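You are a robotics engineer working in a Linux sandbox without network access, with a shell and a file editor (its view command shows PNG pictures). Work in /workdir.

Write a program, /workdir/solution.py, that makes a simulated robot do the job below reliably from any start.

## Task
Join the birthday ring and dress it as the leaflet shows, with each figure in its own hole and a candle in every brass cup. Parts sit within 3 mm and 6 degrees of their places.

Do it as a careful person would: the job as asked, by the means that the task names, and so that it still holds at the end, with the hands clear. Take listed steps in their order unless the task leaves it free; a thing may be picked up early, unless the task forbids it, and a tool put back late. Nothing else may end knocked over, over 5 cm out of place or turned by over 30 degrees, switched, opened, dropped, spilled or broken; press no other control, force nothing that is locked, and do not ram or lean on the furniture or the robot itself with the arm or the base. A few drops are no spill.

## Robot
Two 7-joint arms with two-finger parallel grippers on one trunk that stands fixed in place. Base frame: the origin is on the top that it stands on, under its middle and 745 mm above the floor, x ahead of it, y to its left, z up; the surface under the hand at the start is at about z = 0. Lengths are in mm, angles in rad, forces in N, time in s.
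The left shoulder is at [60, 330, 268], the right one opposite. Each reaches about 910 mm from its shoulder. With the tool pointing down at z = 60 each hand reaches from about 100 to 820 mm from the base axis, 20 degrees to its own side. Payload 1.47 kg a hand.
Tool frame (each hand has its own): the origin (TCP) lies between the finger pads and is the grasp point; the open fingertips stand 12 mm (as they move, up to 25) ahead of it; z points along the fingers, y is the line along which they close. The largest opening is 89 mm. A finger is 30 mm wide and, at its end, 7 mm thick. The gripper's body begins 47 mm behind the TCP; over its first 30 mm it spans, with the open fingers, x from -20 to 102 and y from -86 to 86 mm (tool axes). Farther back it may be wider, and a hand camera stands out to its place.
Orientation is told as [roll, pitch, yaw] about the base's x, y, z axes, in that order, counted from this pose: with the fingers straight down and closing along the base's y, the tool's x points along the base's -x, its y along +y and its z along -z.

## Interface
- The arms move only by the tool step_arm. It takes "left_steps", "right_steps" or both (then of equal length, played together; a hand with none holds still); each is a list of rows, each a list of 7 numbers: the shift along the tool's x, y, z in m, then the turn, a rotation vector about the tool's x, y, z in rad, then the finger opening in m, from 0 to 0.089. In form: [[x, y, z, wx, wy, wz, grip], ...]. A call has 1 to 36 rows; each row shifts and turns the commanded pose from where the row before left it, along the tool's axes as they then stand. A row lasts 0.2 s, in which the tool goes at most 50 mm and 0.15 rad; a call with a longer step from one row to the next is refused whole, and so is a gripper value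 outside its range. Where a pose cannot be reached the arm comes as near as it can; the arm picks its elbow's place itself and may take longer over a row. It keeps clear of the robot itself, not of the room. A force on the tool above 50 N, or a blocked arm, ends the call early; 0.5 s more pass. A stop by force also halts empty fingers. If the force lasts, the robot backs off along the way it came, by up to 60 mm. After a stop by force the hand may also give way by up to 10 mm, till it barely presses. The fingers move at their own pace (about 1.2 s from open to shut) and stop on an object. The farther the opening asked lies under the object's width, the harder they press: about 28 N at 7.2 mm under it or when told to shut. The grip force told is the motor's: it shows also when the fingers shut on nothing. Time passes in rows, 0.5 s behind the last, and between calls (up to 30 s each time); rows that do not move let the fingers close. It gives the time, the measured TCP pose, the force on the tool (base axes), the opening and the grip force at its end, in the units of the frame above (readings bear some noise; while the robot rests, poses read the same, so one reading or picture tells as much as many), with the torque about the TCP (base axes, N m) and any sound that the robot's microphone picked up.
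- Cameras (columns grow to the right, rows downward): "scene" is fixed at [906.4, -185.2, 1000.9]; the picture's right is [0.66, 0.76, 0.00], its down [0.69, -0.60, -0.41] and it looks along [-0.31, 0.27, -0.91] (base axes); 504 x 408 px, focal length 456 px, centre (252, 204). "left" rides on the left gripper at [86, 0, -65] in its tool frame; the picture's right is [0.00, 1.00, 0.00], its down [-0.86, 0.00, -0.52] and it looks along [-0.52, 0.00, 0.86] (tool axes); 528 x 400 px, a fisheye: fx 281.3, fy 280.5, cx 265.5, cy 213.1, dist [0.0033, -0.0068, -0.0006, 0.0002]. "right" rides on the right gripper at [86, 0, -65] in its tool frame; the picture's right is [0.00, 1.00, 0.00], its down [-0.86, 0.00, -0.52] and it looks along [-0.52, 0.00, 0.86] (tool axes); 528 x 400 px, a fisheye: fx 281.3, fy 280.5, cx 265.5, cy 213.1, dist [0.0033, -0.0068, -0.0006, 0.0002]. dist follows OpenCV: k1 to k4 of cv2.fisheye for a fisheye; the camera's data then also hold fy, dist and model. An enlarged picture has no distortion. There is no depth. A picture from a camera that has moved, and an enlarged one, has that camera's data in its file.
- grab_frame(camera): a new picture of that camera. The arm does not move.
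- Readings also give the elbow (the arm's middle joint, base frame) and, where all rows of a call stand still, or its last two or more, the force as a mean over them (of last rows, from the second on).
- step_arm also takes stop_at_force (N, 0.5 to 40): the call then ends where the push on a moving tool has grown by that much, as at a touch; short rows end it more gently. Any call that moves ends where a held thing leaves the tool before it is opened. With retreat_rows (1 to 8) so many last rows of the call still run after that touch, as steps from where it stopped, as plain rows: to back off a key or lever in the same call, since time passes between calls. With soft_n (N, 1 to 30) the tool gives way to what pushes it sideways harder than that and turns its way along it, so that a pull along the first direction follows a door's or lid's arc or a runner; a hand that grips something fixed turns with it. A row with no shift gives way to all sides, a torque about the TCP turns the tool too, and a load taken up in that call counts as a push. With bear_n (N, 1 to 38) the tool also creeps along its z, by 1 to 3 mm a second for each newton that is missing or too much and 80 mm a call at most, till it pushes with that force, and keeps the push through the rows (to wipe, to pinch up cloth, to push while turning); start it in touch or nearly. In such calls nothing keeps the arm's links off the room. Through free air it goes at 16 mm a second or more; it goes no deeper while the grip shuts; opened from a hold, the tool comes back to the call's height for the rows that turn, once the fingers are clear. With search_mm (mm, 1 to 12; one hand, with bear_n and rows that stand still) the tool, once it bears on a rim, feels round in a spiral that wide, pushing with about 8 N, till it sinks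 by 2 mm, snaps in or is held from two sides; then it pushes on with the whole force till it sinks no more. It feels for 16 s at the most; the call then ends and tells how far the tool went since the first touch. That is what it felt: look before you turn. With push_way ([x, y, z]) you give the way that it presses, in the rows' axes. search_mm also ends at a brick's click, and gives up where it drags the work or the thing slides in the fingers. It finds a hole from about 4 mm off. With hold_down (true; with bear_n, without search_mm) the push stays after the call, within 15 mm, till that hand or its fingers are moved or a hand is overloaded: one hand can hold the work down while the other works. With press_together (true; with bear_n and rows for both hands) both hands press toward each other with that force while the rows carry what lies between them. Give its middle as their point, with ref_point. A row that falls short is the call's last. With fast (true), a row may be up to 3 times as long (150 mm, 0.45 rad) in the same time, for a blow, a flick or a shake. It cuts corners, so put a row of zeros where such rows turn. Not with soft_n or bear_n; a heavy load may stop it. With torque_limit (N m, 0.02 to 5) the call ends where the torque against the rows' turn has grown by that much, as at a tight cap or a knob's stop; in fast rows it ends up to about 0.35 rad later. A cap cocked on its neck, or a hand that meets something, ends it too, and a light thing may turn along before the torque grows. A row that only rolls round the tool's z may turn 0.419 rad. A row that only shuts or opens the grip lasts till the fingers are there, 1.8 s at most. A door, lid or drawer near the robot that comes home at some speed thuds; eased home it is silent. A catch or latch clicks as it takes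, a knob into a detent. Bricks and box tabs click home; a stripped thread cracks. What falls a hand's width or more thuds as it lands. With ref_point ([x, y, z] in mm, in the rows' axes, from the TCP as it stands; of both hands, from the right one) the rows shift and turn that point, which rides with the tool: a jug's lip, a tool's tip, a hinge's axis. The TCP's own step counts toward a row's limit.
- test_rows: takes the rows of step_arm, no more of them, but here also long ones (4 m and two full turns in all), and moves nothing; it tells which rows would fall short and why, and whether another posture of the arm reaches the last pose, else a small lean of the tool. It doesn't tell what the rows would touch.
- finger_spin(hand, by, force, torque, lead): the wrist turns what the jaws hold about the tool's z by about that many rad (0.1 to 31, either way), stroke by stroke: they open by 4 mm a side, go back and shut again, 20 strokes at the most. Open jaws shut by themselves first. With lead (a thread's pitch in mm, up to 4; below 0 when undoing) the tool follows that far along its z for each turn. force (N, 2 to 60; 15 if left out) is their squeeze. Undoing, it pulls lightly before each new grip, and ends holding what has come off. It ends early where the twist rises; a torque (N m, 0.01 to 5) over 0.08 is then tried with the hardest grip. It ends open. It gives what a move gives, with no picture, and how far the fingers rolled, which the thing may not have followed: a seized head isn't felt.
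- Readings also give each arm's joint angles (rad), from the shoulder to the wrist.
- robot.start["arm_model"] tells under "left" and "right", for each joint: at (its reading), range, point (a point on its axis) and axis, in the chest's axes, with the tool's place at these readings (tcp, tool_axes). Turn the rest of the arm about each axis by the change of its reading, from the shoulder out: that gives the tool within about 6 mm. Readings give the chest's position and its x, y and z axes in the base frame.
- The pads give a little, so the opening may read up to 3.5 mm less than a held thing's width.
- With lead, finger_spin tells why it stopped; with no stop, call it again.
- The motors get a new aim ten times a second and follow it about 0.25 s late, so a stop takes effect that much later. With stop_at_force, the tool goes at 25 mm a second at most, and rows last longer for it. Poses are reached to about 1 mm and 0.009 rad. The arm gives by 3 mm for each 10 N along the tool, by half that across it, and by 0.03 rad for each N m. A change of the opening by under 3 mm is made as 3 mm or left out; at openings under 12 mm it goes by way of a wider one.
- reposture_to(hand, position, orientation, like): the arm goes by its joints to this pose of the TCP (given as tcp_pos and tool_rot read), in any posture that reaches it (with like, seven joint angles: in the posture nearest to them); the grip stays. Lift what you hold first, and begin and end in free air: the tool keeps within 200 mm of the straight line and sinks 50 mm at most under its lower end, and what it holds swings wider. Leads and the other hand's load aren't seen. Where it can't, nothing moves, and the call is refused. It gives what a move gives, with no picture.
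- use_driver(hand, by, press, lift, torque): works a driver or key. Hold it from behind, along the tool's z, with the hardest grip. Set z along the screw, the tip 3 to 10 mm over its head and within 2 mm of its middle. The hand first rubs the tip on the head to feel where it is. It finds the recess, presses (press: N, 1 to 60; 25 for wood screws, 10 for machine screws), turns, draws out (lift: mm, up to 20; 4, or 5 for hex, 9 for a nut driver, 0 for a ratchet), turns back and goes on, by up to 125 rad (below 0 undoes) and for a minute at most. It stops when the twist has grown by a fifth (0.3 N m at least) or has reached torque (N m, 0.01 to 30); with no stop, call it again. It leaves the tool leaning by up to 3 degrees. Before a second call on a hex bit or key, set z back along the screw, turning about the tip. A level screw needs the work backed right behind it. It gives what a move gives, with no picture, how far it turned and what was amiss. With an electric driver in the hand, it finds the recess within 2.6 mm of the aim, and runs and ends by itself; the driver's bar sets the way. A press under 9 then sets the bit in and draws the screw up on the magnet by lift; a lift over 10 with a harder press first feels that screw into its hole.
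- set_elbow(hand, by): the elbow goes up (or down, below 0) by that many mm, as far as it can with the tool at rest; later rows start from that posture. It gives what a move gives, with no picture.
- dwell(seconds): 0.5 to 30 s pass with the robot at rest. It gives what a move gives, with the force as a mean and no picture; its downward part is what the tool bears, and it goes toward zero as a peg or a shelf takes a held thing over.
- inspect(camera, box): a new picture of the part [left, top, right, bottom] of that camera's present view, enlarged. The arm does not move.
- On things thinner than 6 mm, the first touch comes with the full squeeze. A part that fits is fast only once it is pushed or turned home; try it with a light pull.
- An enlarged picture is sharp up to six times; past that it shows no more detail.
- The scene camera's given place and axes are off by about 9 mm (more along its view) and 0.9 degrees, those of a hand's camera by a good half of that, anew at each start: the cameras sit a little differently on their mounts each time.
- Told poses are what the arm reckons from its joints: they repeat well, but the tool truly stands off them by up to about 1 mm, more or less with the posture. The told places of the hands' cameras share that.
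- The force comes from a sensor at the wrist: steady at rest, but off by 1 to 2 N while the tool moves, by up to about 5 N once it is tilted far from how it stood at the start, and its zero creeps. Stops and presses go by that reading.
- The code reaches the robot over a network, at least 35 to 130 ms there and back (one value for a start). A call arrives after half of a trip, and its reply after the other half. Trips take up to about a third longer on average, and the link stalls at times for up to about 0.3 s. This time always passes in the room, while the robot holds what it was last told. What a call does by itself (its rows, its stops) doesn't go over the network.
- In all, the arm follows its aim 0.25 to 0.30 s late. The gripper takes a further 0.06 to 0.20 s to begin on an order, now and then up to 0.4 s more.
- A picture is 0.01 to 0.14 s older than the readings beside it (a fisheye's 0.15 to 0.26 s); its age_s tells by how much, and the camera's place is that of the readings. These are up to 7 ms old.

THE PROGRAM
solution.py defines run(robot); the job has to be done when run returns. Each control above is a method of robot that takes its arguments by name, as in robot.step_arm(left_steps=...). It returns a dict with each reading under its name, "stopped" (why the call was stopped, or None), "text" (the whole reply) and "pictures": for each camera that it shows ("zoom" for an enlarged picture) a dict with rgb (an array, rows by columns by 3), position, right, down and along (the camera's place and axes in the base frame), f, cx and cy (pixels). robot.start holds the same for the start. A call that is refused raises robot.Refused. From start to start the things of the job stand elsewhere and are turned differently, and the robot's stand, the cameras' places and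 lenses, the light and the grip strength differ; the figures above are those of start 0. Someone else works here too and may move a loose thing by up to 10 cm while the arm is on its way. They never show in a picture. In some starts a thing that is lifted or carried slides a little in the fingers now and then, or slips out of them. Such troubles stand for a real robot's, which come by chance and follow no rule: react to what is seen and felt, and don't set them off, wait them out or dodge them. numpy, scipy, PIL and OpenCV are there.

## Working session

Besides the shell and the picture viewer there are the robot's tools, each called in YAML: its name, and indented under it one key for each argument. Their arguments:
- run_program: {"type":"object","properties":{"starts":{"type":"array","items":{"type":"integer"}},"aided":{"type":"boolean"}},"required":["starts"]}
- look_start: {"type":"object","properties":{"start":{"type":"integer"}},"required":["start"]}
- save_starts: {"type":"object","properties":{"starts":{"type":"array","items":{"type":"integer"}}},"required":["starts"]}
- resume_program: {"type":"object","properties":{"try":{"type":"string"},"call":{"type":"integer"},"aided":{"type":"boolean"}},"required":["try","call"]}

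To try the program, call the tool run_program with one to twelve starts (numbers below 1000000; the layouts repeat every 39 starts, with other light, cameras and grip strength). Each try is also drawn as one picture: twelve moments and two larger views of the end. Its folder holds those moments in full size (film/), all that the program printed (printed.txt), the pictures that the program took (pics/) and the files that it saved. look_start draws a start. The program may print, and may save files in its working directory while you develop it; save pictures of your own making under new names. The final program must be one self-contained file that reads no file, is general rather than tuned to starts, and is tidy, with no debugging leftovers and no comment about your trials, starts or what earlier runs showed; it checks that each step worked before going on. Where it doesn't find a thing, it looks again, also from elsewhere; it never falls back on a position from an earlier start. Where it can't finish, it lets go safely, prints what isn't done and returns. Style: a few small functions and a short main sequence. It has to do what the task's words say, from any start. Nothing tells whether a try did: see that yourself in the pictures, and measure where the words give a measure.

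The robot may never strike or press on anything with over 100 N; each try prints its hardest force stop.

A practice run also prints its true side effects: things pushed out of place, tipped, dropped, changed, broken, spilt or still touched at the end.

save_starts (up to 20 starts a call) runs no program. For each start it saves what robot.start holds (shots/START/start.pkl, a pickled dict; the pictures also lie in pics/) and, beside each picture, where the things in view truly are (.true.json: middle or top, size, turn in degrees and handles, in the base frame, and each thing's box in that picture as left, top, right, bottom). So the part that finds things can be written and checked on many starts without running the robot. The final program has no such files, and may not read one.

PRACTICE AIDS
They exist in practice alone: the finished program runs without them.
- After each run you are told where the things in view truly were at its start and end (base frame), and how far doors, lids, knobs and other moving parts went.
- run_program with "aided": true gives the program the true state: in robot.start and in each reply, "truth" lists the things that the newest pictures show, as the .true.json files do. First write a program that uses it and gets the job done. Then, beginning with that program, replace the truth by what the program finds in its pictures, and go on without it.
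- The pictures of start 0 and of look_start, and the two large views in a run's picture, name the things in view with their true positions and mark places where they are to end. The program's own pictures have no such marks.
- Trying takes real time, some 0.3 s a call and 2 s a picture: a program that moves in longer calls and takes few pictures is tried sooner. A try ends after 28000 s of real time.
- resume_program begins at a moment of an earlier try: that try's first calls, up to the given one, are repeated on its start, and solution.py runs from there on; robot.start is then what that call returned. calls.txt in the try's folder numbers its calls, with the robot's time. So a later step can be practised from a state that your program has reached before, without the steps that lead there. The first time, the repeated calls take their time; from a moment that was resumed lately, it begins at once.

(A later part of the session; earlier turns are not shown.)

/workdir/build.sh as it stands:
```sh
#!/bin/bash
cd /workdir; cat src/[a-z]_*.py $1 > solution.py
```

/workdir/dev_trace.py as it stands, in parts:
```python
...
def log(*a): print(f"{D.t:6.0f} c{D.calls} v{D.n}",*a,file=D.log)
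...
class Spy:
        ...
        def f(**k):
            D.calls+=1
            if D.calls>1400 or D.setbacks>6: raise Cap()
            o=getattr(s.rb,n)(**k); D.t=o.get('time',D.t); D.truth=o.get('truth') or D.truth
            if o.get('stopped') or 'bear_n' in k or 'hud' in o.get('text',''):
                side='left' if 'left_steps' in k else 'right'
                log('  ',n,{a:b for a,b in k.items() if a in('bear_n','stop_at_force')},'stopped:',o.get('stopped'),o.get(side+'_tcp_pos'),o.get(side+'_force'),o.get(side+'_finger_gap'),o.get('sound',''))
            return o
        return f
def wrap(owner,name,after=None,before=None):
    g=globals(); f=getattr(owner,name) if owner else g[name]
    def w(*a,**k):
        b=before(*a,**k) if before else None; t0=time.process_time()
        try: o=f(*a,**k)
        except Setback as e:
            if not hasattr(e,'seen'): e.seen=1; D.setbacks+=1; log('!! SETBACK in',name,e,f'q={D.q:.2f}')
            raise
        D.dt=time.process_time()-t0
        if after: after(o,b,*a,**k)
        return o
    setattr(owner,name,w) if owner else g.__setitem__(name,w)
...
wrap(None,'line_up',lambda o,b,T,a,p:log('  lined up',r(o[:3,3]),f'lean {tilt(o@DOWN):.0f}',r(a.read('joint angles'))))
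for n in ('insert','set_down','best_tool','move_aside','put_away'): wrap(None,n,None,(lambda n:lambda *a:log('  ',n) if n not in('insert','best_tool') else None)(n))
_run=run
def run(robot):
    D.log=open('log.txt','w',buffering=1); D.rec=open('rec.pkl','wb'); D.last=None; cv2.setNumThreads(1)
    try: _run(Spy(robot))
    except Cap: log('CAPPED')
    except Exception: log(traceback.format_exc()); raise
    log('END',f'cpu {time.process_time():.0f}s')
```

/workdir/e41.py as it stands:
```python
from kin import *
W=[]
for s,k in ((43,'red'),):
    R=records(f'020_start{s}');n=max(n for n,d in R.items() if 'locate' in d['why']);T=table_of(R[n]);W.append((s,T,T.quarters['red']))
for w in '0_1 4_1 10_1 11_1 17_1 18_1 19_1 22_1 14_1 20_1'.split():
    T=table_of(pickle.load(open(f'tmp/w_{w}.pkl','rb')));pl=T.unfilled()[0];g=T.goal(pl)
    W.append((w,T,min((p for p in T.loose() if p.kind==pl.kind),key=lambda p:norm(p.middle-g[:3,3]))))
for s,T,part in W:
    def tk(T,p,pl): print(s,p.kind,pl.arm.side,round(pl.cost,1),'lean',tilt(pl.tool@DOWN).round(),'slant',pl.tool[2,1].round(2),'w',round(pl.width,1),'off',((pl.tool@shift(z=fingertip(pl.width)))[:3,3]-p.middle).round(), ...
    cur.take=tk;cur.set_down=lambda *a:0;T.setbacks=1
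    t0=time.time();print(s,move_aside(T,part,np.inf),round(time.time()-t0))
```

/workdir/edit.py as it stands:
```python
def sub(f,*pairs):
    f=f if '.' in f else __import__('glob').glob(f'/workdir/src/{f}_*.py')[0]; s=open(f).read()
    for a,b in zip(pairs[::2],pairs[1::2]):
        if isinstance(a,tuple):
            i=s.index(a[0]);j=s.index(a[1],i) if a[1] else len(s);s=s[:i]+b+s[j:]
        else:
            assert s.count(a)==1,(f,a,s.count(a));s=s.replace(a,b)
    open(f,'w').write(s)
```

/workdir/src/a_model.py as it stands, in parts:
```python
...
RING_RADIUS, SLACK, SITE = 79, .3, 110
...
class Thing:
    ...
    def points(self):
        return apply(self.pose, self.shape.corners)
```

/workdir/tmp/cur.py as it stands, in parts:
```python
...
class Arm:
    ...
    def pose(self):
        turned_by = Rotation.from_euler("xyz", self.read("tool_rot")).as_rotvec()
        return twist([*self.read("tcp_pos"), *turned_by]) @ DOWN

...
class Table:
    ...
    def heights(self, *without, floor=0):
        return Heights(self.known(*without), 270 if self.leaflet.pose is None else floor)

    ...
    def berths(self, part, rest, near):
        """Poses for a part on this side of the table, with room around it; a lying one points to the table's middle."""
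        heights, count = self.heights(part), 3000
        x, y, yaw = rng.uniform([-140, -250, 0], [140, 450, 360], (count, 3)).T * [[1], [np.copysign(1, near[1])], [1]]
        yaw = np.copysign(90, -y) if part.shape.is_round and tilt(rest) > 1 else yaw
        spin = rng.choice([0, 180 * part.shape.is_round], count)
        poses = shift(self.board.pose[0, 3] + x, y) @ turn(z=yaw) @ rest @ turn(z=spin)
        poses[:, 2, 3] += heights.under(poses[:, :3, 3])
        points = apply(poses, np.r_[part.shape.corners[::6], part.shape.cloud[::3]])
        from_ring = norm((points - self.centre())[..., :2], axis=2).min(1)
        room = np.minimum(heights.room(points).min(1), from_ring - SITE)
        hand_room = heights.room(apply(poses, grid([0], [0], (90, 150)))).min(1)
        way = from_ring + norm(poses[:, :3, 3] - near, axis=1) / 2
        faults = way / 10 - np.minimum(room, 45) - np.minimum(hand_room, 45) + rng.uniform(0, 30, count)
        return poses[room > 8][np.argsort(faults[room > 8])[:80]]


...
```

run_program:
  starts: [82,98,105,110,80,93,107,112,88,100,103,111]
  aided: true

```text
start 82: the program crashed; ended at 376 s after 139 calls; force stops 0; side effects: br yellow is still touched; picture: runs/021_start82/film.png
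truly, at the start (base frame, mm): yellow ring quarter middle [618.0, -384.0, 19.0], turned 105.0 degrees; red ring quarter middle [734.0, -362.0, 18.0], turned -92.0 degrees; blue ring quarter middle [474.0, -365.0, 19.0], turned 90.0 degrees; brass candle cup middle [676.0, -60.0, 23.0], turned 7.0 degrees; brass candle cup middle [625.0, 116.0, 24.0], turned 1.0 degrees; brass candle cup middle [560.0, 243.0, 14.0], turned -40.0 degrees; brass candle cup middle [702.0, 57.0, 23.0], turned -105.0 degrees; birthday candle middle [470.0, -6.0, 49.0], turned 90.0 degrees; birthday candle middle [470.0, 48.0, 49.0], turned 90.0 degrees; birthday candle middle [470.0, 102.0, 49.0], turned 90.0 degrees; birthday candle middle [470.0, 156.0, 49.0], turned 90.0 degrees; turned toadstool figure middle [560.0, 102.0, 40.0], turned 90.0 degrees; turned fir figure middle [489.0, -256.0, 44.0], turned 156.0 degrees; turned acorn figure middle [497.0, 209.0, 39.0], turned -178.0 degrees; turned gnome figure middle [733.0, 167.0, 17.0], turned -123.0 degrees; birthday ring leaflet middle [287.0, -168.0, 133.0], turned 87.0 degrees
truly, at the end (base frame, mm): yellow ring quarter middle [619.0, -383.0, 51.0], turned 106.0 degrees; red ring quarter middle [734.0, -362.0, 18.0], turned -92.0 degrees; blue ring quarter middle [474.0, -365.0, 19.0], turned 90.0 degrees; brass candle cup middle [676.0, -60.0, 23.0], turned 7.0 degrees; brass candle cup middle [625.0, 116.0, 24.0], turned 1.0 degrees; brass candle cup middle [560.0, 243.0, 14.0], turned -40.0 degrees; brass candle cup middle [702.0, 57.0, 23.0], turned -105.0 degrees; birthday candle middle [470.0, -6.0, 49.0], turned 90.0 degrees; birthday candle middle [470.0, 48.0, 49.0], turned 90.0 degrees; birthday candle middle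 [470.0, 102.0, 49.0], turned 90.0 degrees; birthday candle middle [470.0, 156.0, 49.0], turned 90.0 degrees; turned toadstool figure middle [560.0, 102.0, 40.0], turned 90.0 degrees; turned fir figure middle [551.0, -297.0, 44.0], turned 159.0 degrees; turned acorn figure middle [497.0, 209.0, 39.0], turned -178.0 degrees; turned gnome figure middle [733.0, 167.0, 17.0], turned -123.0 degrees; birthday ring kit board middle [575.0, -150.0, 12.0], turned 90.0 degrees
Traceback (most recent call last):
  File "solution.py", line 1416, in run
    try: _run(Spy(robot))
         ~~~~^^^^^^^^^^^^
  File "solution.py", line 1331, in run
    advance(table, table.unfilled()[0])
    ~~~~~~~^^^^^^^^^^^^^^^^^^^^^^^^^^^^
  File "solution.py", line 1371, in w
    try: o=f(*a,**k)
           ~^^^^^^^^
  File "solution.py", line 1291, in advance
    insert(table, plan.arm, place)
    ~~~~~~^^^^^^^^^^^^^^^^^^^^^^^^
  File "solution.py", line 1371, in w
    try: o=f(*a,**k)
           ~^^^^^^^^
  File "solution.py", line 1218, in insert
    tool = line_up(table, arm, place)
  File "solution.py", line 1371, in w
    try: o=f(*a,**k)
           ~^^^^^^^^
  File "solution.py", line 1180, in line_up
    tool = best_tool(table, arm, likenesses(arm.load.shape, table.goal(place)), strain=.1 + 10 * looks)
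  File "solution.py", line 1370, in w
    b=before(*a,**k) if before else None; t0=time.process_time()
      ~~~~~~^^^^^^^^
TypeError: <lambda>.<locals>.<lambda>() got an unexpected keyword argument 'strain'

start 98: the program crashed; ended at 336 s after 108 calls; force stops 0; side effects: br yellow is still touched; picture: runs/021_start98/film.png
truly, at the start (base frame, mm): yellow ring quarter middle [698.0, -457.0, 19.0], turned 41.0 degrees; red ring quarter middle [706.0, -266.0, 19.0], turned 48.0 degrees; blue ring quarter middle [472.0, -338.0, 19.0], turned 60.0 degrees; brass candle cup middle [763.0, -145.0, 14.0], turned 68.0 degrees; brass candle cup middle [687.0, 250.0, 14.0], turned 26.0 degrees; brass candle cup middle [696.0, 49.0, 23.0], turned 168.0 degrees; brass candle cup middle [596.0, 229.0, 14.0], turned -52.0 degrees; birthday candle middle [470.0, -6.0, 49.0], turned 90.0 degrees; birthday candle middle [470.0, 48.0, 49.0], turned 90.0 degrees; birthday candle middle [470.0, 102.0, 49.0], turned 90.0 degrees; birthday candle middle [470.0, 156.0, 49.0], turned 90.0 degrees; turned toadstool figure middle [594.0, 135.0, 38.0], turned 124.0 degrees; turned fir figure middle [587.0, 25.0, 31.0], turned -121.0 degrees; turned acorn figure middle [698.0, 102.0, 39.0], turned -48.0 degrees; turned gnome figure middle [528.0, 270.0, 12.0], turned 163.0 degrees; birthday ring leaflet middle [278.0, -117.0, 133.0], turned 93.0 degrees
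truly, at the end (base frame, mm): yellow ring quarter middle [697.0, -456.0, 51.0], turned 42.0 degrees; red ring quarter middle [706.0, -266.0, 19.0], turned 48.0 degrees; blue ring quarter middle [472.0, -338.0, 19.0], turned 60.0 degrees; brass candle cup middle [763.0, -145.0, 14.0], turned 68.0 degrees; brass candle cup middle [687.0, 250.0, 14.0], turned 26.0 degrees; brass candle cup middle [696.0, 49.0, 23.0], turned 168.0 degrees; brass candle cup middle [596.0, 229.0, 14.0], turned -52.0 degrees; birthday candle middle [470.0, -6.0, 49.0], turned 90.0 degrees; birthday candle middle [470.0, 48.0, 49.0], turned 90.0 degrees; birthday candle middle [470.0, 102.0, 49.0], turned 90.0 degrees; birthday candle middle [470.0, 156.0, 49.0], turned 90.0 degrees; turned toadstool figure middle [594.0, 135.0, 38.0], turned 124.0 degrees; turned fir figure middle [587.0, 25.0, 31.0], turned -121.0 degrees; turned acorn figure middle [698.0, 102.0, 39.0], turned -48.0 degrees; turned gnome figure middle [528.0, 270.0, 12.0], turned 163.0 degrees; birthday ring kit board middle [575.0, -150.0, 12.0], turned 90.0 degrees
Traceback (most recent call last):
  File "solution.py", line 1416, in run
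    try: _run(Spy(robot))
         ~~~~^^^^^^^^^^^^
  File "solution.py", line 1331, in run
    advance(table, table.unfilled()[0])
    ~~~~~~~^^^^^^^^^^^^^^^^^^^^^^^^^^^^
  File "solution.py", line 1371, in w
    try: o=f(*a,**k)
           ~^^^^^^^^
  File "solution.py", line 1291, in advance
    insert(table, plan.arm, place)
    ~~~~~~^^^^^^^^^^^^^^^^^^^^^^^^
  File "solution.py", line 1371, in w
    try: o=f(*a,**k)
           ~^^^^^^^^
  File "solution.py", line 1218, in insert
    tool = line_up(table, arm, place)
  File "solution.py", line 1371, in w
    try: o=f(*a,**k)
           ~^^^^^^^^
  File "solution.py", line 1180, in line_up
    tool = best_tool(table, arm, likenesses(arm.load.shape, table.goal(place)), strain=.1 + 10 * looks)
  File "solution.py", line 1370, in w
    b=before(*a,**k) if before else None; t0=time.process_time()
      ~~~~~~^^^^^^^^
TypeError: <lambda>.<locals>.<lambda>() got an unexpected keyword argument 'strain'

start 105: the program crashed; ended at 324 s after 108 calls; force stops 0; side effects: br yellow is still touched; picture: runs/021_start105/film.png
truly, at the start (base frame, mm): yellow ring quarter middle [569.0, -165.0, 19.0], turned 90.0 degrees; red ring quarter middle [700.0, -73.0, 19.0], turned -150.0 degrees; blue ring quarter middle [459.0, -191.0, 19.0], turned -107.0 degrees; brass candle cup middle [718.0, 406.0, 23.0], turned -47.0 degrees; brass candle cup middle [618.0, 337.0, 23.0], turned -84.0 degrees; brass candle cup middle [555.0, 432.0, 14.0], turned -65.0 degrees; brass candle cup middle [703.0, 256.0, 23.0], turned -159.0 degrees; birthday candle middle [470.0, 194.0, 49.0], turned 90.0 degrees; birthday candle middle [470.0, 248.0, 49.0], turned 90.0 degrees; birthday candle middle [470.0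, 302.0, 49.0], turned 90.0 degrees; birthday candle middle [470.0, 356.0, 49.0], turned 90.0 degrees; turned toadstool figure middle [638.0, 450.0, 29.0], turned 50.0 degrees; turned fir figure middle [360.0, 334.0, 14.0], turned 73.0 degrees; turned acorn figure middle [492.0, 391.0, 39.0], turned 8.0 degrees; turned gnome figure middle [562.0, 414.0, 34.0], turned 141.0 degrees; birthday ring leaflet middle [291.0, 53.0, 133.0], turned 88.0 degrees
truly, at the end (base frame, mm): yellow ring quarter middle [567.0, -165.0, 50.0], turned 90.0 degrees; red ring quarter middle [700.0, -73.0, 19.0], turned -150.0 degrees; blue ring quarter middle [459.0, -191.0, 19.0], turned -107.0 degrees; brass candle cup middle [718.0, 406.0, 23.0], turned -47.0 degrees; brass candle cup middle [618.0, 337.0, 23.0], turned -84.0 degrees; brass candle cup middle [555.0, 432.0, 14.0], turned -65.0 degrees; brass candle cup middle [703.0, 256.0, 23.0], turned -159.0 degrees; birthday candle middle [470.0, 194.0, 49.0], turned 90.0 degrees; birthday candle middle [470.0, 248.0, 49.0], turned 90.0 degrees; birthday candle middle [470.0, 302.0, 49.0], turned 90.0 degrees; birthday candle middle [470.0, 356.0, 49.0], turned 90.0 degrees; turned toadstool figure middle [638.0, 450.0, 29.0], turned 50.0 degrees; turned fir figure middle [360.0, 334.0, 14.0], turned 73.0 degrees; turned acorn figure middle [492.0, 391.0, 39.0], turned 8.0 degrees; turned gnome figure middle [562.0, 414.0, 34.0], turned 142.0 degrees; green ring quarter middle [475.0, 50.0, 19.0], turned 90.0 degrees
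Traceback (most recent call last):
  File "solution.py", line 1416, in run
    try: _run(Spy(robot))
         ~~~~^^^^^^^^^^^^
  File "solution.py", line 1331, in run
    advance(table, table.unfilled()[0])
    ~~~~~~~^^^^^^^^^^^^^^^^^^^^^^^^^^^^
  File "solution.py", line 1371, in w
    try: o=f(*a,**k)
           ~^^^^^^^^
  File "solution.py", line 1291, in advance
    insert(table, plan.arm, place)
    ~~~~~~^^^^^^^^^^^^^^^^^^^^^^^^
  File "solution.py", line 1371, in w
    try: o=f(*a,**k)
           ~^^^^^^^^
  File "solution.py", line 1218, in insert
    tool = line_up(table, arm, place)
  File "solution.py", line 1371, in w
    try: o=f(*a,**k)
           ~^^^^^^^^
  File "solution.py", line 1180, in line_up
    tool = best_tool(table, arm, likenesses(arm.load.shape, table.goal(place)), strain=.1 + 10 * looks)
  File "solution.py", line 1370, in w
    b=before(*a,**k) if before else None; t0=time.process_time()
      ~~~~~~^^^^^^^^
TypeError: <lambda>.<locals>.<lambda>() got an unexpected keyword argument 'strain'

start 110: the program crashed; ended at 377 s after 139 calls; force stops 0; side effects: br yellow is still touched; picture: runs/021_start110/film.png
truly, at the start (base frame, mm): yellow ring quarter middle [449.0, -295.0, 19.0], turned 21.0 degrees; red ring quarter middle [673.0, -294.0, 19.0], turned -38.0 degrees; blue ring quarter middle [633.0, -54.0, 19.0], turned -150.0 degrees; brass candle cup middle [655.0, 209.0, 23.0], turned -104.0 degrees; brass candle cup middle [461.0, 156.0, 23.0], turned 90.0 degrees; brass candle cup middle [539.0, 309.0, 23.0], turned 102.0 degrees; brass candle cup middle [447.0, 311.0, 23.0], turned -64.0 degrees; birthday candle middle [420.0, 94.0, 49.0], turned 90.0 degrees; birthday candle middle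 [420.0, 148.0, 49.0], turned 90.0 degrees; birthday candle middle [420.0, 202.0, 49.0], turned 90.0 degrees; birthday candle middle [420.0, 256.0, 49.0], turned 90.0 degrees; turned toadstool figure middle [554.0, 233.0, 38.0], turned -22.0 degrees; turned fir figure middle [333.0, -202.0, 26.0], turned 110.0 degrees; turned acorn figure middle [648.0, 289.0, 39.0], turned 6.0 degrees; turned gnome figure middle [544.0, 148.0, 45.0], turned 62.0 degrees; green ring quarter middle [425.0, -50.0, 19.0], turned 90.0 degrees
truly, at the end (base frame, mm): yellow ring quarter middle [448.0, -295.0, 51.0], turned 21.0 degrees; red ring quarter middle [673.0, -294.0, 19.0], turned -38.0 degrees; blue ring quarter middle [501.0, -196.0, 19.0], turned 167.0 degrees; brass candle cup middle [655.0, 209.0, 23.0], turned -103.0 degrees; brass candle cup middle [461.0, 156.0, 23.0], turned 90.0 degrees; brass candle cup middle [539.0, 309.0, 23.0], turned 103.0 degrees; brass candle cup middle [447.0, 311.0, 23.0], turned -63.0 degrees; birthday candle middle [420.0, 94.0, 49.0], turned 90.0 degrees; birthday candle middle [420.0, 148.0, 49.0], turned 90.0 degrees; birthday candle middle [420.0, 202.0, 49.0], turned 90.0 degrees; birthday candle middle [420.0, 256.0, 49.0], turned 90.0 degrees; turned toadstool figure middle [554.0, 233.0, 38.0], turned -22.0 degrees; turned fir figure middle [333.0, -202.0, 26.0], turned 110.0 degrees; turned acorn figure middle [648.0, 289.0, 39.0], turned 7.0 degrees; turned gnome figure middle [544.0, 148.0, 45.0], turned 62.0 degrees; green ring quarter middle [425.0, -50.0, 19.0], turned 90.0 degrees
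Traceback (most recent call last):
  File "solution.py", line 1416, in run
    try: _run(Spy(robot))
         ~~~~^^^^^^^^^^^^
  File "solution.py", line 1331, in run
    advance(table, table.unfilled()[0])
    ~~~~~~~^^^^^^^^^^^^^^^^^^^^^^^^^^^^
  File "solution.py", line 1371, in w
    try: o=f(*a,**k)
           ~^^^^^^^^
  File "solution.py", line 1291, in advance
    insert(table, plan.arm, place)
    ~~~~~~^^^^^^^^^^^^^^^^^^^^^^^^
  File "solution.py", line 1371, in w
    try: o=f(*a,**k)
           ~^^^^^^^^
  File "solution.py", line 1218, in insert
    tool = line_up(table, arm, place)
  File "solution.py", line 1371, in w
    try: o=f(*a,**k)
           ~^^^^^^^^
  File "solution.py", line 1180, in line_up
    tool = best_tool(table, arm, likenesses(arm.load.shape, table.goal(place)), strain=.1 + 10 * looks)
  File "solution.py", line 1370, in w
    b=before(*a,**k) if before else None; t0=time.process_time()
      ~~~~~~^^^^^^^^
TypeError: <lambda>.<locals>.<lambda>() got an unexpected keyword argument 'strain'

start 80: the program crashed; ended at 379 s after 145 calls; force stops 0; side effects: br yellow is still touched; picture: runs/021_start80/film.png
truly, at the start (base frame, mm): yellow ring quarter middle [519.0, -215.0, 19.0], turned 90.0 degrees; red ring quarter middle [693.0, -235.0, 17.0], turned 83.0 degrees; blue ring quarter middle [424.0, -215.0, 19.0], turned 90.0 degrees; brass candle cup middle [486.0, -111.0, 23.0], turned 83.0 degrees; brass candle cup middle [459.0, 207.0, 23.0], turned -124.0 degrees; brass candle cup middle [643.0, 366.0, 23.0], turned 91.0 degrees; brass candle cup middle [503.0, 382.0, 14.0], turned 0.0 degrees; birthday candle middle [420.0, 144.0, 49.0], turned 90.0 degrees; birthday candle middle [420.0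, 198.0, 49.0], turned 90.0 degrees; birthday candle middle [420.0, 252.0, 49.0], turned 90.0 degrees; birthday candle middle [420.0, 306.0, 49.0], turned 90.0 degrees; turned toadstool figure middle [627.0, 261.0, 38.0], turned -72.0 degrees; turned fir figure middle [361.0, 239.0, 35.0], turned -96.0 degrees; turned acorn figure middle [467.0, 333.0, 39.0], turned -174.0 degrees; turned gnome figure middle [589.0, 360.0, 45.0], turned 20.0 degrees; birthday ring leaflet middle [229.0, -2.0, 133.0], turned 91.0 degrees
truly, at the end (base frame, mm): yellow ring quarter middle [518.0, -215.0, 51.0], turned 90.0 degrees; red ring quarter middle [693.0, -235.0, 17.0], turned 83.0 degrees; blue ring quarter middle [424.0, -215.0, 19.0], turned 90.0 degrees; brass candle cup middle [626.0, -72.0, 23.0], turned 70.0 degrees; brass candle cup middle [459.0, 207.0, 23.0], turned -124.0 degrees; brass candle cup middle [643.0, 366.0, 23.0], turned 91.0 degrees; brass candle cup middle [503.0, 382.0, 14.0], turned 0.0 degrees; birthday candle middle [420.0, 144.0, 49.0], turned 90.0 degrees; birthday candle middle [420.0, 198.0, 49.0], turned 90.0 degrees; birthday candle middle [420.0, 252.0, 49.0], turned 90.0 degrees; birthday candle middle [420.0, 306.0, 49.0], turned 90.0 degrees; turned toadstool figure middle [627.0, 261.0, 38.0], turned -72.0 degrees; turned fir figure middle [361.0, 239.0, 35.0], turned -96.0 degrees; turned acorn figure middle [467.0, 333.0, 39.0], turned -174.0 degrees; turned gnome figure middle [589.0, 360.0, 45.0], turned 20.0 degrees; green ring quarter middle [425.0, 0.0, 19.0], turned 90.0 degrees
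Traceback (most recent call last):
  File "solution.py", line 1416, in run
    try: _run(Spy(robot))
         ~~~~^^^^^^^^^^^^
  File "solution.py", line 1331, in run
    advance(table, table.unfilled()[0])
    ~~~~~~~^^^^^^^^^^^^^^^^^^^^^^^^^^^^
  File "solution.py", line 1371, in w
    try: o=f(*a,**k)
           ~^^^^^^^^
  File "solution.py", line 1291, in advance
    insert(table, plan.arm, place)
    ~~~~~~^^^^^^^^^^^^^^^^^^^^^^^^
  File "solution.py", line 1371, in w
    try: o=f(*a,**k)
           ~^^^^^^^^
  File "solution.py", line 1218, in insert
    tool = line_up(table, arm, place)
  File "solution.py", line 1371, in w
    try: o=f(*a,**k)
           ~^^^^^^^^
  File "solution.py", line 1180, in line_up
    tool = best_tool(table, arm, likenesses(arm.load.shape, table.goal(place)), strain=.1 + 10 * looks)
  File "solution.py", line 1370, in w
    b=before(*a,**k) if before else None; t0=time.process_time()
      ~~~~~~^^^^^^^^
TypeError: <lambda>.<locals>.<lambda>() got an unexpected keyword argument 'strain'

start 93: the program crashed; ended at 338 s after 131 calls; force stops 0; side effects: br yellow is still touched; picture: runs/021_start93/film.png
truly, at the start (base frame, mm): yellow ring quarter middle [569.0, -265.0, 19.0], turned 90.0 degrees; red ring quarter middle [707.0, -92.0, 19.0], turned -21.0 degrees; blue ring quarter middle [414.0, -357.0, 18.0], turned -80.0 degrees; brass candle cup middle [706.0, 142.0, 23.0], turned 36.0 degrees; brass candle cup middle [569.0, 352.0, 14.0], turned -51.0 degrees; brass candle cup middle [650.0, 202.0, 25.0], turned 90.0 degrees; brass candle cup middle [663.0, 288.0, 23.0], turned 99.0 degrees; birthday candle middle [470.0, 94.0, 49.0], turned 90.0 degrees; birthday candle middle [470.0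, 148.0, 49.0], turned 90.0 degrees; birthday candle middle [470.0, 202.0, 49.0], turned 90.0 degrees; birthday candle middle [470.0, 256.0, 49.0], turned 90.0 degrees; turned toadstool figure middle [560.0, 202.0, 40.0], turned 90.0 degrees; turned fir figure middle [606.0, 87.0, 44.0], turned -97.0 degrees; turned acorn figure middle [487.0, 337.0, 30.0], turned 87.0 degrees; turned gnome figure middle [541.0, 298.0, 45.0], turned -95.0 degrees; green ring quarter middle [475.0, -50.0, 19.0], turned 90.0 degrees
truly, at the end (base frame, mm): yellow ring quarter middle [568.0, -266.0, 51.0], turned 90.0 degrees; red ring quarter middle [667.0, -274.0, 19.0], turned -64.0 degrees; blue ring quarter middle [414.0, -357.0, 18.0], turned -80.0 degrees; brass candle cup middle [706.0, 142.0, 23.0], turned 36.0 degrees; brass candle cup middle [569.0, 352.0, 14.0], turned -51.0 degrees; brass candle cup middle [650.0, 202.0, 25.0], turned 90.0 degrees; brass candle cup middle [663.0, 288.0, 23.0], turned 99.0 degrees; birthday candle middle [470.0, 94.0, 49.0], turned 90.0 degrees; birthday candle middle [470.0, 148.0, 49.0], turned 90.0 degrees; birthday candle middle [470.0, 202.0, 49.0], turned 90.0 degrees; birthday candle middle [470.0, 256.0, 49.0], turned 90.0 degrees; turned toadstool figure middle [560.0, 202.0, 40.0], turned 90.0 degrees; turned fir figure middle [606.0, 87.0, 44.0], turned -98.0 degrees; turned acorn figure middle [487.0, 337.0, 30.0], turned 87.0 degrees; turned gnome figure middle [541.0, 298.0, 45.0], turned -95.0 degrees; green ring quarter middle [475.0, -50.0, 19.0], turned 90.0 degrees
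Traceback (most recent call last):
  File "solution.py", line 1416, in run
    try: _run(Spy(robot))
         ~~~~^^^^^^^^^^^^
  File "solution.py", line 1331, in run
    advance(table, table.unfilled()[0])
    ~~~~~~~^^^^^^^^^^^^^^^^^^^^^^^^^^^^
  File "solution.py", line 1371, in w
    try: o=f(*a,**k)
           ~^^^^^^^^
  File "solution.py", line 1291, in advance
    insert(table, plan.arm, place)
    ~~~~~~^^^^^^^^^^^^^^^^^^^^^^^^
  File "solution.py", line 1371, in w
    try: o=f(*a,**k)
           ~^^^^^^^^
  File "solution.py", line 1218, in insert
    tool = line_up(table, arm, place)
  File "solution.py", line 1371, in w
    try: o=f(*a,**k)
           ~^^^^^^^^
  File "solution.py", line 1180, in line_up
    tool = best_tool(table, arm, likenesses(arm.load.shape, table.goal(place)), strain=.1 + 10 * looks)
  File "solution.py", line 1370, in w
    b=before(*a,**k) if before else None; t0=time.process_time()
      ~~~~~~^^^^^^^^
TypeError: <lambda>.<locals>.<lambda>() got an unexpected keyword argument 'strain'

start 107: the program crashed; ended at 283 s after 99 calls; force stops 0; side effects: br yellow is still touched; picture: runs/021_start107/film.png
truly, at the start (base frame, mm): yellow ring quarter middle [577.0, -80.0, 19.0], turned 168.0 degrees; red ring quarter middle [658.0, -334.0, 19.0], turned 136.0 degrees; blue ring quarter middle [368.0, -451.0, 19.0], turned -33.0 degrees; brass candle cup middle [696.0, -170.0, 13.0], turned -121.0 degrees; brass candle cup middle [557.0, 166.0, 23.0], turned 61.0 degrees; brass candle cup middle [620.0, 209.0, 23.0], turned 156.0 degrees; brass candle cup middle [600.0, 102.0, 25.0], turned -39.0 degrees; birthday candle middle [420.0, -6.0, 49.0], turned 90.0 degrees; birthday candle middle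 [420.0, 48.0, 49.0], turned 90.0 degrees; birthday candle middle [420.0, 102.0, 49.0], turned 90.0 degrees; birthday candle middle [420.0, 156.0, 49.0], turned 90.0 degrees; turned toadstool figure middle [510.0, 102.0, 40.0], turned 90.0 degrees; turned fir figure middle [462.0, -5.0, 44.0], turned -52.0 degrees; turned acorn figure middle [650.0, 71.0, 39.0], turned -67.0 degrees; turned gnome figure middle [510.0, 48.0, 47.0], turned 90.0 degrees; birthday ring leaflet middle [233.0, -95.0, 133.0], turned 89.0 degrees
truly, at the end (base frame, mm): yellow ring quarter middle [576.0, -80.0, 51.0], turned 168.0 degrees; red ring quarter middle [658.0, -334.0, 19.0], turned 136.0 degrees; blue ring quarter middle [368.0, -451.0, 19.0], turned -33.0 degrees; brass candle cup middle [696.0, -170.0, 13.0], turned -121.0 degrees; brass candle cup middle [557.0, 166.0, 23.0], turned 61.0 degrees; brass candle cup middle [620.0, 209.0, 23.0], turned 156.0 degrees; brass candle cup middle [600.0, 102.0, 25.0], turned -39.0 degrees; birthday candle middle [420.0, -6.0, 49.0], turned 90.0 degrees; birthday candle middle [420.0, 48.0, 49.0], turned 90.0 degrees; birthday candle middle [420.0, 102.0, 49.0], turned 90.0 degrees; birthday candle middle [420.0, 156.0, 49.0], turned 90.0 degrees; turned toadstool figure middle [510.0, 102.0, 40.0], turned 90.0 degrees; turned fir figure middle [462.0, -5.0, 44.0], turned -52.0 degrees; turned acorn figure middle [650.0, 71.0, 39.0], turned -67.0 degrees; turned gnome figure middle [510.0, 48.0, 47.0], turned 90.0 degrees; birthday ring kit board middle [525.0, -150.0, 12.0], turned 90.0 degrees
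Traceback (most recent call last):
  File "solution.py", line 1416, in run
    try: _run(Spy(robot))
         ~~~~^^^^^^^^^^^^
  File "solution.py", line 1331, in run
    advance(table, table.unfilled()[0])
    ~~~~~~~^^^^^^^^^^^^^^^^^^^^^^^^^^^^
  File "solution.py", line 1371, in w
    try: o=f(*a,**k)
           ~^^^^^^^^
  File "solution.py", line 1291, in advance
    insert(table, plan.arm, place)
    ~~~~~~^^^^^^^^^^^^^^^^^^^^^^^^
  File "solution.py", line 1371, in w
    try: o=f(*a,**k)
           ~^^^^^^^^
  File "solution.py", line 1218, in insert
    tool = line_up(table, arm, place)
  File "solution.py", line 1371, in w
    try: o=f(*a,**k)
           ~^^^^^^^^
  File "solution.py", line 1180, in line_up
    tool = best_tool(table, arm, likenesses(arm.load.shape, table.goal(place)), strain=.1 + 10 * looks)
  File "solution.py", line 1370, in w
    b=before(*a,**k) if before else None; t0=time.process_time()
      ~~~~~~^^^^^^^^
TypeError: <lambda>.<locals>.<lambda>() got an unexpected keyword argument 'strain'

start 112: the program crashed; ended at 480 s after 186 calls; force stops 0; side effects: br yellow is still touched; picture: runs/021_start112/film.png
truly, at the start (base frame, mm): yellow ring quarter middle [469.0, -265.0, 19.0], turned 90.0 degrees; red ring quarter middle [589.0, -39.0, 19.0], turned 115.0 degrees; blue ring quarter middle [318.0, -333.0, 19.0], turned -30.0 degrees; brass candle cup middle [442.0, 7.0, 23.0], turned 116.0 degrees; brass candle cup middle [581.0, 230.0, 23.0], turned -132.0 degrees; brass candle cup middle [598.0, 164.0, 23.0], turned 111.0 degrees; brass candle cup middle [542.0, 290.0, 23.0], turned -85.0 degrees; birthday candle middle [370.0, 94.0, 49.0], turned 90.0 degrees; birthday candle middle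 [370.0, 148.0, 49.0], turned 90.0 degrees; birthday candle middle [370.0, 202.0, 49.0], turned 90.0 degrees; birthday candle middle [370.0, 256.0, 49.0], turned 90.0 degrees; turned toadstool figure middle [550.0, 350.0, 29.0], turned -169.0 degrees; turned fir figure middle [403.0, -159.0, 44.0], turned -25.0 degrees; turned acorn figure middle [603.0, 317.0, 39.0], turned 11.0 degrees; turned gnome figure middle [405.0, 331.0, 36.0], turned 9.0 degrees; birthday ring leaflet middle [194.0, 39.0, 133.0], turned 90.0 degrees
truly, at the end (base frame, mm): yellow ring quarter middle [468.0, -266.0, 51.0], turned 89.0 degrees; red ring quarter middle [589.0, -39.0, 19.0], turned 115.0 degrees; blue ring quarter middle [318.0, -333.0, 19.0], turned -30.0 degrees; brass candle cup middle [516.0, -180.0, 23.0], turned 153.0 degrees; brass candle cup middle [581.0, 230.0, 23.0], turned -132.0 degrees; brass candle cup middle [598.0, 164.0, 23.0], turned 111.0 degrees; brass candle cup middle [542.0, 290.0, 23.0], turned -85.0 degrees; birthday candle middle [370.0, 94.0, 49.0], turned 90.0 degrees; birthday candle middle [370.0, 148.0, 49.0], turned 90.0 degrees; birthday candle middle [370.0, 202.0, 49.0], turned 90.0 degrees; birthday candle middle [370.0, 256.0, 49.0], turned 90.0 degrees; turned toadstool figure middle [550.0, 350.0, 29.0], turned -169.0 degrees; turned fir figure middle [365.0, -201.0, 44.0], turned -30.0 degrees; turned acorn figure middle [603.0, 317.0, 39.0], turned 11.0 degrees; turned gnome figure middle [405.0, 331.0, 36.0], turned 9.0 degrees; green ring quarter middle [375.0, -50.0, 19.0], turned 90.0 degrees
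Traceback (most recent call last):
  File "solution.py", line 1416, in run
    try: _run(Spy(robot))
         ~~~~^^^^^^^^^^^^
  File "solution.py", line 1331, in run
    advance(table, table.unfilled()[0])
    ~~~~~~~^^^^^^^^^^^^^^^^^^^^^^^^^^^^
  File "solution.py", line 1371, in w
    try: o=f(*a,**k)
           ~^^^^^^^^
  File "solution.py", line 1291, in advance
    insert(table, plan.arm, place)
    ~~~~~~^^^^^^^^^^^^^^^^^^^^^^^^
  File "solution.py", line 1371, in w
    try: o=f(*a,**k)
           ~^^^^^^^^
  File "solution.py", line 1218, in insert
    tool = line_up(table, arm, place)
  File "solution.py", line 1371, in w
    try: o=f(*a,**k)
           ~^^^^^^^^
  File "solution.py", line 1180, in line_up
    tool = best_tool(table, arm, likenesses(arm.load.shape, table.goal(place)), strain=.1 + 10 * looks)
  File "solution.py", line 1370, in w
    b=before(*a,**k) if before else None; t0=time.process_time()
      ~~~~~~^^^^^^^^
TypeError: <lambda>.<locals>.<lambda>() got an unexpected keyword argument 'strain'

start 88: the program crashed; ended at 474 s after 172 calls; force stops 0; side effects: br yellow is still touched; picture: runs/021_start88/film.png
truly, at the start (base frame, mm): yellow ring quarter middle [567.0, -308.0, 19.0], turned -101.0 degrees; red ring quarter middle [685.0, -17.0, 19.0], turned -153.0 degrees; blue ring quarter middle [474.0, -215.0, 19.0], turned 90.0 degrees; brass candle cup middle [672.0, 121.0, 24.0], turned 3.0 degrees; brass candle cup middle [624.0, 199.0, 24.0], turned 41.0 degrees; brass candle cup middle [646.0, 384.0, 13.0], turned -38.0 degrees; brass candle cup middle [609.0, 309.0, 23.0], turned 69.0 degrees; birthday candle middle [470.0, 144.0, 49.0], turned 90.0 degrees; birthday candle middle [470.0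, 198.0, 49.0], turned 90.0 degrees; birthday candle middle [470.0, 252.0, 49.0], turned 90.0 degrees; birthday candle middle [470.0, 306.0, 49.0], turned 90.0 degrees; turned toadstool figure middle [543.0, 336.0, 38.0], turned -107.0 degrees; turned fir figure middle [547.0, 88.0, 44.0], turned -133.0 degrees; turned acorn figure middle [523.0, 403.0, 30.0], turned -41.0 degrees; turned gnome figure middle [506.0, 214.0, 45.0], turned -126.0 degrees; birthday ring leaflet middle [287.0, 22.0, 133.0], turned 95.0 degrees
truly, at the end (base frame, mm): yellow ring quarter middle [567.0, -309.0, 51.0], turned -101.0 degrees; red ring quarter middle [705.0, -441.0, 10.0], turned 147.0 degrees; blue ring quarter middle [474.0, -215.0, 19.0], turned 90.0 degrees; brass candle cup middle [672.0, 121.0, 24.0], turned 3.0 degrees; brass candle cup middle [624.0, 199.0, 24.0], turned 41.0 degrees; brass candle cup middle [646.0, 384.0, 13.0], turned -38.0 degrees; brass candle cup middle [609.0, 309.0, 23.0], turned 69.0 degrees; birthday candle middle [470.0, 144.0, 49.0], turned 90.0 degrees; birthday candle middle [470.0, 198.0, 49.0], turned 90.0 degrees; birthday candle middle [470.0, 252.0, 49.0], turned 90.0 degrees; birthday candle middle [470.0, 306.0, 49.0], turned 90.0 degrees; turned toadstool figure middle [543.0, 336.0, 38.0], turned -107.0 degrees; turned fir figure middle [641.0, -139.0, 44.0], turned -164.0 degrees; turned acorn figure middle [523.0, 403.0, 30.0], turned -41.0 degrees; turned gnome figure middle [506.0, 214.0, 45.0], turned -126.0 degrees; green ring quarter middle [475.0, 0.0, 19.0], turned 90.0 degrees
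Traceback (most recent call last):
  File "solution.py", line 1416, in run
    try: _run(Spy(robot))
         ~~~~^^^^^^^^^^^^
  File "solution.py", line 1331, in run
    advance(table, table.unfilled()[0])
    ~~~~~~~^^^^^^^^^^^^^^^^^^^^^^^^^^^^
  File "solution.py", line 1371, in w
    try: o=f(*a,**k)
           ~^^^^^^^^
  File "solution.py", line 1291, in advance
    insert(table, plan.arm, place)
    ~~~~~~^^^^^^^^^^^^^^^^^^^^^^^^
  File "solution.py", line 1371, in w
    try: o=f(*a,**k)
           ~^^^^^^^^
  File "solution.py", line 1218, in insert
    tool = line_up(table, arm, place)
  File "solution.py", line 1371, in w
    try: o=f(*a,**k)
           ~^^^^^^^^
  File "solution.py", line 1180, in line_up
    tool = best_tool(table, arm, likenesses(arm.load.shape, table.goal(place)), strain=.1 + 10 * looks)
  File "solution.py", line 1370, in w
    b=before(*a,**k) if before else None; t0=time.process_time()
      ~~~~~~^^^^^^^^
TypeError: <lambda>.<locals>.<lambda>() got an unexpected keyword argument 'strain'

start 100: the program crashed; ended at 362 s after 133 calls; force stops 0; side effects: br yellow is still touched; picture: runs/021_start100/film.png
truly, at the start (base frame, mm): yellow ring quarter middle [631.0, -313.0, 19.0], turned -34.0 degrees; red ring quarter middle [725.0, -3.0, 19.0], turned 72.0 degrees; blue ring quarter middle [457.0, -372.0, 19.0], turned -64.0 degrees; brass candle cup middle [724.0, 310.0, 23.0], turned 4.0 degrees; brass candle cup middle [659.0, 317.0, 23.0], turned 17.0 degrees; brass candle cup middle [704.0, 222.0, 23.0], turned 144.0 degrees; brass candle cup middle [650.0, 256.0, 25.0], turned 90.0 degrees; birthday candle middle [470.0, 94.0, 49.0], turned 90.0 degrees; birthday candle middle [470.0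, 148.0, 49.0], turned 90.0 degrees; birthday candle middle [470.0, 202.0, 49.0], turned 90.0 degrees; birthday candle middle [470.0, 256.0, 49.0], turned 90.0 degrees; turned toadstool figure middle [518.0, 225.0, 38.0], turned 97.0 degrees; turned fir figure middle [618.0, 7.0, 23.0], turned -177.0 degrees; turned acorn figure middle [527.0, 352.0, 30.0], turned 46.0 degrees; turned gnome figure middle [610.0, 290.0, 45.0], turned -91.0 degrees; green ring quarter middle [475.0, -50.0, 19.0], turned 90.0 degrees
truly, at the end (base frame, mm): yellow ring quarter middle [630.0, -313.0, 51.0], turned -35.0 degrees; red ring quarter middle [725.0, -3.0, 19.0], turned 72.0 degrees; blue ring quarter middle [457.0, -372.0, 19.0], turned -64.0 degrees; brass candle cup middle [724.0, 310.0, 23.0], turned 4.0 degrees; brass candle cup middle [659.0, 317.0, 23.0], turned 18.0 degrees; brass candle cup middle [704.0, 222.0, 23.0], turned 145.0 degrees; brass candle cup middle [650.0, 256.0, 25.0], turned 90.0 degrees; birthday candle middle [470.0, 94.0, 49.0], turned 90.0 degrees; birthday candle middle [470.0, 148.0, 49.0], turned 90.0 degrees; birthday candle middle [470.0, 202.0, 49.0], turned 90.0 degrees; birthday candle middle [470.0, 256.0, 49.0], turned 90.0 degrees; turned toadstool figure middle [518.0, 225.0, 38.0], turned 97.0 degrees; turned fir figure middle [666.0, -207.0, 44.0], turned 171.0 degrees; turned acorn figure middle [527.0, 352.0, 30.0], turned 46.0 degrees; turned gnome figure middle [610.0, 290.0, 45.0], turned -91.0 degrees; birthday ring kit board middle [575.0, -50.0, 12.0], turned 90.0 degrees
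Traceback (most recent call last):
  File "solution.py", line 1416, in run
    try: _run(Spy(robot))
         ~~~~^^^^^^^^^^^^
  File "solution.py", line 1331, in run
    advance(table, table.unfilled()[0])
    ~~~~~~~^^^^^^^^^^^^^^^^^^^^^^^^^^^^
  File "solution.py", line 1371, in w
    try: o=f(*a,**k)
           ~^^^^^^^^
  File "solution.py", line 1291, in advance
    insert(table, plan.arm, place)
    ~~~~~~^^^^^^^^^^^^^^^^^^^^^^^^
  File "solution.py", line 1371, in w
    try: o=f(*a,**k)
           ~^^^^^^^^
  File "solution.py", line 1218, in insert
    tool = line_up(table, arm, place)
  File "solution.py", line 1371, in w
    try: o=f(*a,**k)
           ~^^^^^^^^
  File "solution.py", line 1180, in line_up
    tool = best_tool(table, arm, likenesses(arm.load.shape, table.goal(place)), strain=.1 + 10 * looks)
  File "solution.py", line 1370, in w
    b=before(*a,**k) if before else None; t0=time.process_time()
      ~~~~~~^^^^^^^^
TypeError: <lambda>.<locals>.<lambda>() got an unexpected keyword argument 'strain'

start 103: the program crashed; ended at 301 s after 102 calls; force stops 0; side effects: br yellow is still touched; picture: runs/021_start103/film.png
truly, at the start (base frame, mm): yellow ring quarter middle [574.0, -297.0, 19.0], turned 180.0 degrees; red ring quarter middle [634.0, -212.0, 19.0], turned 179.0 degrees; blue ring quarter middle [424.0, -315.0, 19.0], turned 90.0 degrees; brass candle cup middle [568.0, 72.0, 23.0], turned -179.0 degrees; brass candle cup middle [458.0, 229.0, 23.0], turned 60.0 degrees; brass candle cup middle [597.0, 302.0, 14.0], turned -13.0 degrees; brass candle cup middle [532.0, 229.0, 24.0], turned 153.0 degrees; birthday candle middle [420.0, 44.0, 49.0], turned 90.0 degrees; birthday candle middle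 [420.0, 98.0, 49.0], turned 90.0 degrees; birthday candle middle [420.0, 152.0, 49.0], turned 90.0 degrees; birthday candle middle [420.0, 206.0, 49.0], turned 90.0 degrees; turned toadstool figure middle [524.0, 300.0, 29.0], turned 53.0 degrees; turned fir figure middle [639.0, -60.0, 44.0], turned 107.0 degrees; turned acorn figure middle [650.0, 160.0, 39.0], turned 133.0 degrees; turned gnome figure middle [570.0, 128.0, 45.0], turned -148.0 degrees; green ring quarter middle [425.0, -100.0, 19.0], turned 90.0 degrees
truly, at the end (base frame, mm): yellow ring quarter middle [574.0, -298.0, 51.0], turned 179.0 degrees; red ring quarter middle [634.0, -212.0, 19.0], turned 179.0 degrees; blue ring quarter middle [424.0, -315.0, 19.0], turned 90.0 degrees; brass candle cup middle [568.0, 72.0, 23.0], turned -179.0 degrees; brass candle cup middle [458.0, 229.0, 23.0], turned 60.0 degrees; brass candle cup middle [597.0, 302.0, 14.0], turned -13.0 degrees; brass candle cup middle [532.0, 229.0, 24.0], turned 153.0 degrees; birthday candle middle [420.0, 44.0, 49.0], turned 90.0 degrees; birthday candle middle [420.0, 98.0, 49.0], turned 90.0 degrees; birthday candle middle [420.0, 152.0, 49.0], turned 90.0 degrees; birthday candle middle [420.0, 206.0, 49.0], turned 90.0 degrees; turned toadstool figure middle [524.0, 300.0, 29.0], turned 53.0 degrees; turned fir figure middle [639.0, -60.0, 44.0], turned 107.0 degrees; turned acorn figure middle [650.0, 160.0, 39.0], turned 133.0 degrees; turned gnome figure middle [570.0, 128.0, 45.0], turned -148.0 degrees; birthday ring kit board middle [525.0, -100.0, 12.0], turned 90.0 degrees
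Traceback (most recent call last):
  File "solution.py", line 1416, in run
    try: _run(Spy(robot))
         ~~~~^^^^^^^^^^^^
  File "solution.py", line 1331, in run
    advance(table, table.unfilled()[0])
    ~~~~~~~^^^^^^^^^^^^^^^^^^^^^^^^^^^^
  File "solution.py", line 1371, in w
    try: o=f(*a,**k)
           ~^^^^^^^^
  File "solution.py", line 1291, in advance
    insert(table, plan.arm, place)
    ~~~~~~^^^^^^^^^^^^^^^^^^^^^^^^
  File "solution.py", line 1371, in w
    try: o=f(*a,**k)
           ~^^^^^^^^
  File "solution.py", line 1218, in insert
    tool = line_up(table, arm, place)
  File "solution.py", line 1371, in w
    try: o=f(*a,**k)
           ~^^^^^^^^
  File "solution.py", line 1180, in line_up
    tool = best_tool(table, arm, likenesses(arm.load.shape, table.goal(place)), strain=.1 + 10 * looks)
  File "solution.py", line 1370, in w
    b=before(*a,**k) if before else None; t0=time.process_time()
      ~~~~~~^^^^^^^^
TypeError: <lambda>.<locals>.<lambda>() got an unexpected keyword argument 'strain'

start 111: the program crashed; ended at 508 s after 184 calls; force stops 0; side effects: br yellow is still touched; picture: runs/021_start111/film.png
truly, at the start (base frame, mm): yellow ring quarter middle [621.0, -311.0, 19.0], turned 86.0 degrees; red ring quarter middle [706.0, 14.0, 19.0], turned 159.0 degrees; blue ring quarter middle [517.0, -176.0, 19.0], turned 68.0 degrees; brass candle cup middle [721.0, -137.0, 23.0], turned -115.0 degrees; brass candle cup middle [478.0, 348.0, 23.0], turned -59.0 degrees; brass candle cup middle [701.0, 341.0, 23.0], turned 3.0 degrees; brass candle cup middle [585.0, 380.0, 14.0], turned 117.0 degrees; birthday candle middle [470.0, 144.0, 49.0], turned 90.0 degrees; birthday candle middle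 [470.0, 198.0, 49.0], turned 90.0 degrees; birthday candle middle [470.0, 252.0, 49.0], turned 90.0 degrees; birthday candle middle [470.0, 306.0, 49.0], turned 90.0 degrees; turned toadstool figure middle [560.0, 252.0, 40.0], turned 90.0 degrees; turned fir figure middle [351.0, 358.0, 14.0], turned -87.0 degrees; turned acorn figure middle [690.0, 273.0, 39.0], turned -76.0 degrees; turned gnome figure middle [607.0, 287.0, 45.0], turned -5.0 degrees; birthday ring leaflet middle [292.0, 23.0, 133.0], turned 89.0 degrees
truly, at the end (base frame, mm): yellow ring quarter middle [619.0, -311.0, 47.0], turned 85.0 degrees; red ring quarter middle [634.0, -164.0, 19.0], turned 137.0 degrees; blue ring quarter middle [510.0, -209.0, 19.0], turned 60.0 degrees; brass candle cup middle [721.0, -137.0, 23.0], turned -114.0 degrees; brass candle cup middle [478.0, 348.0, 23.0], turned -59.0 degrees; brass candle cup middle [701.0, 341.0, 23.0], turned 3.0 degrees; brass candle cup middle [585.0, 380.0, 14.0], turned 117.0 degrees; birthday candle middle [470.0, 144.0, 49.0], turned 90.0 degrees; birthday candle middle [470.0, 198.0, 49.0], turned 90.0 degrees; birthday candle middle [470.0, 252.0, 49.0], turned 90.0 degrees; birthday candle middle [470.0, 306.0, 49.0], turned 90.0 degrees; turned toadstool figure middle [560.0, 252.0, 40.0], turned 90.0 degrees; turned fir figure middle [351.0, 358.0, 14.0], turned -87.0 degrees; turned acorn figure middle [690.0, 273.0, 39.0], turned -76.0 degrees; turned gnome figure middle [607.0, 287.0, 45.0], turned -5.0 degrees; birthday ring kit board middle [575.0, 0.0, 12.0], turned 90.0 degrees
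Traceback (most recent call last):
  File "solution.py", line 1416, in run
    try: _run(Spy(robot))
         ~~~~^^^^^^^^^^^^
  File "solution.py", line 1331, in run
    advance(table, table.unfilled()[0])
    ~~~~~~~^^^^^^^^^^^^^^^^^^^^^^^^^^^^
  File "solution.py", line 1371, in w
    try: o=f(*a,**k)
           ~^^^^^^^^
  File "solution.py", line 1291, in advance
    insert(table, plan.arm, place)
    ~~~~~~^^^^^^^^^^^^^^^^^^^^^^^^
  File "solution.py", line 1371, in w
    try: o=f(*a,**k)
           ~^^^^^^^^
  File "solution.py", line 1218, in insert
    tool = line_up(table, arm, place)
  File "solution.py", line 1371, in w
    try: o=f(*a,**k)
           ~^^^^^^^^
  File "solution.py", line 1180, in line_up
    tool = best_tool(table, arm, likenesses(arm.load.shape, table.goal(place)), strain=.1 + 10 * looks)
  File "solution.py", line 1370, in w
    b=before(*a,**k) if before else None; t0=time.process_time()
      ~~~~~~^^^^^^^^
TypeError: <lambda>.<locals>.<lambda>() got an unexpected keyword argument 'strain'
```

```bash
cd /workdir && export OMP_NUM_THREADS=1; python3 - <<'E'
from edit import sub
sub('dev_trace.py',"b=before(*a,**k) if before else None; t0","b=safe(before,*a,**k); t0","        if after: after(o,b,*a,**k)\n","        safe(after,o,b,*a,**k)\n",
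"def wrap(owner","""def safe(f,*a,**k):
    try: return f(*a,**k) if f else None
    except Exception as e: log('shim error',repr(e))
def wrap(owner""","(lambda n:lambda *a:log","(lambda n:lambda *a,**k:log","log(traceback.format_exc()); raise","log('CRASH',traceback.format_exc())")
sub('e','''        room = np.minimum(heights.room(points).min(1), from_ring - SITE)
''','''        from_edge = ([self.board.pose[0, 3] + 160, 530] - abs(points[..., :2])).min((1, 2))
        room = np.min([heights.room(points).min(1), from_ring - SITE, from_edge], 0)
''')
E
./build.sh dev_trace.py; python3 e41.py | head -1; grep -c . tmp/e37.txt; grep '!!\|SHORT' tmp/e37.txt | cut -c1-230
```

```text
43 red right 7.0 lean 0.0 slant 0.0 w 47.9 off [ 7.  2. -6.] goal tilt 19.0 43 True 9
10
ok 0/1 62s via0 m-fir0@519,32>0L:1(0,0) m-can0@420,94>0L:1(0,0) !!there is no way to take the cup m-cup110@468,-27>110L:8(8,22) m-cup110@625,-161>63R:5(10,37) cup63@635,-146L:8(53,10)
ok 4/1 459s via0 m-fir0@489,-256>0R:1(0,0) m-can0@470,-6>0R:1(0,0) m-cup0@676,-60>0R:1(0,0) m-can0@470,48>0L:1(0,0) !!there is no way to take the blue m-blu0@547,-93>0R:10(3,3) toa75@382,156R:8(5,70) m-gno112@733,166>93L:3(2,17) g
```

```bash
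pkill -f e37.py
```

```text
(no output)
```

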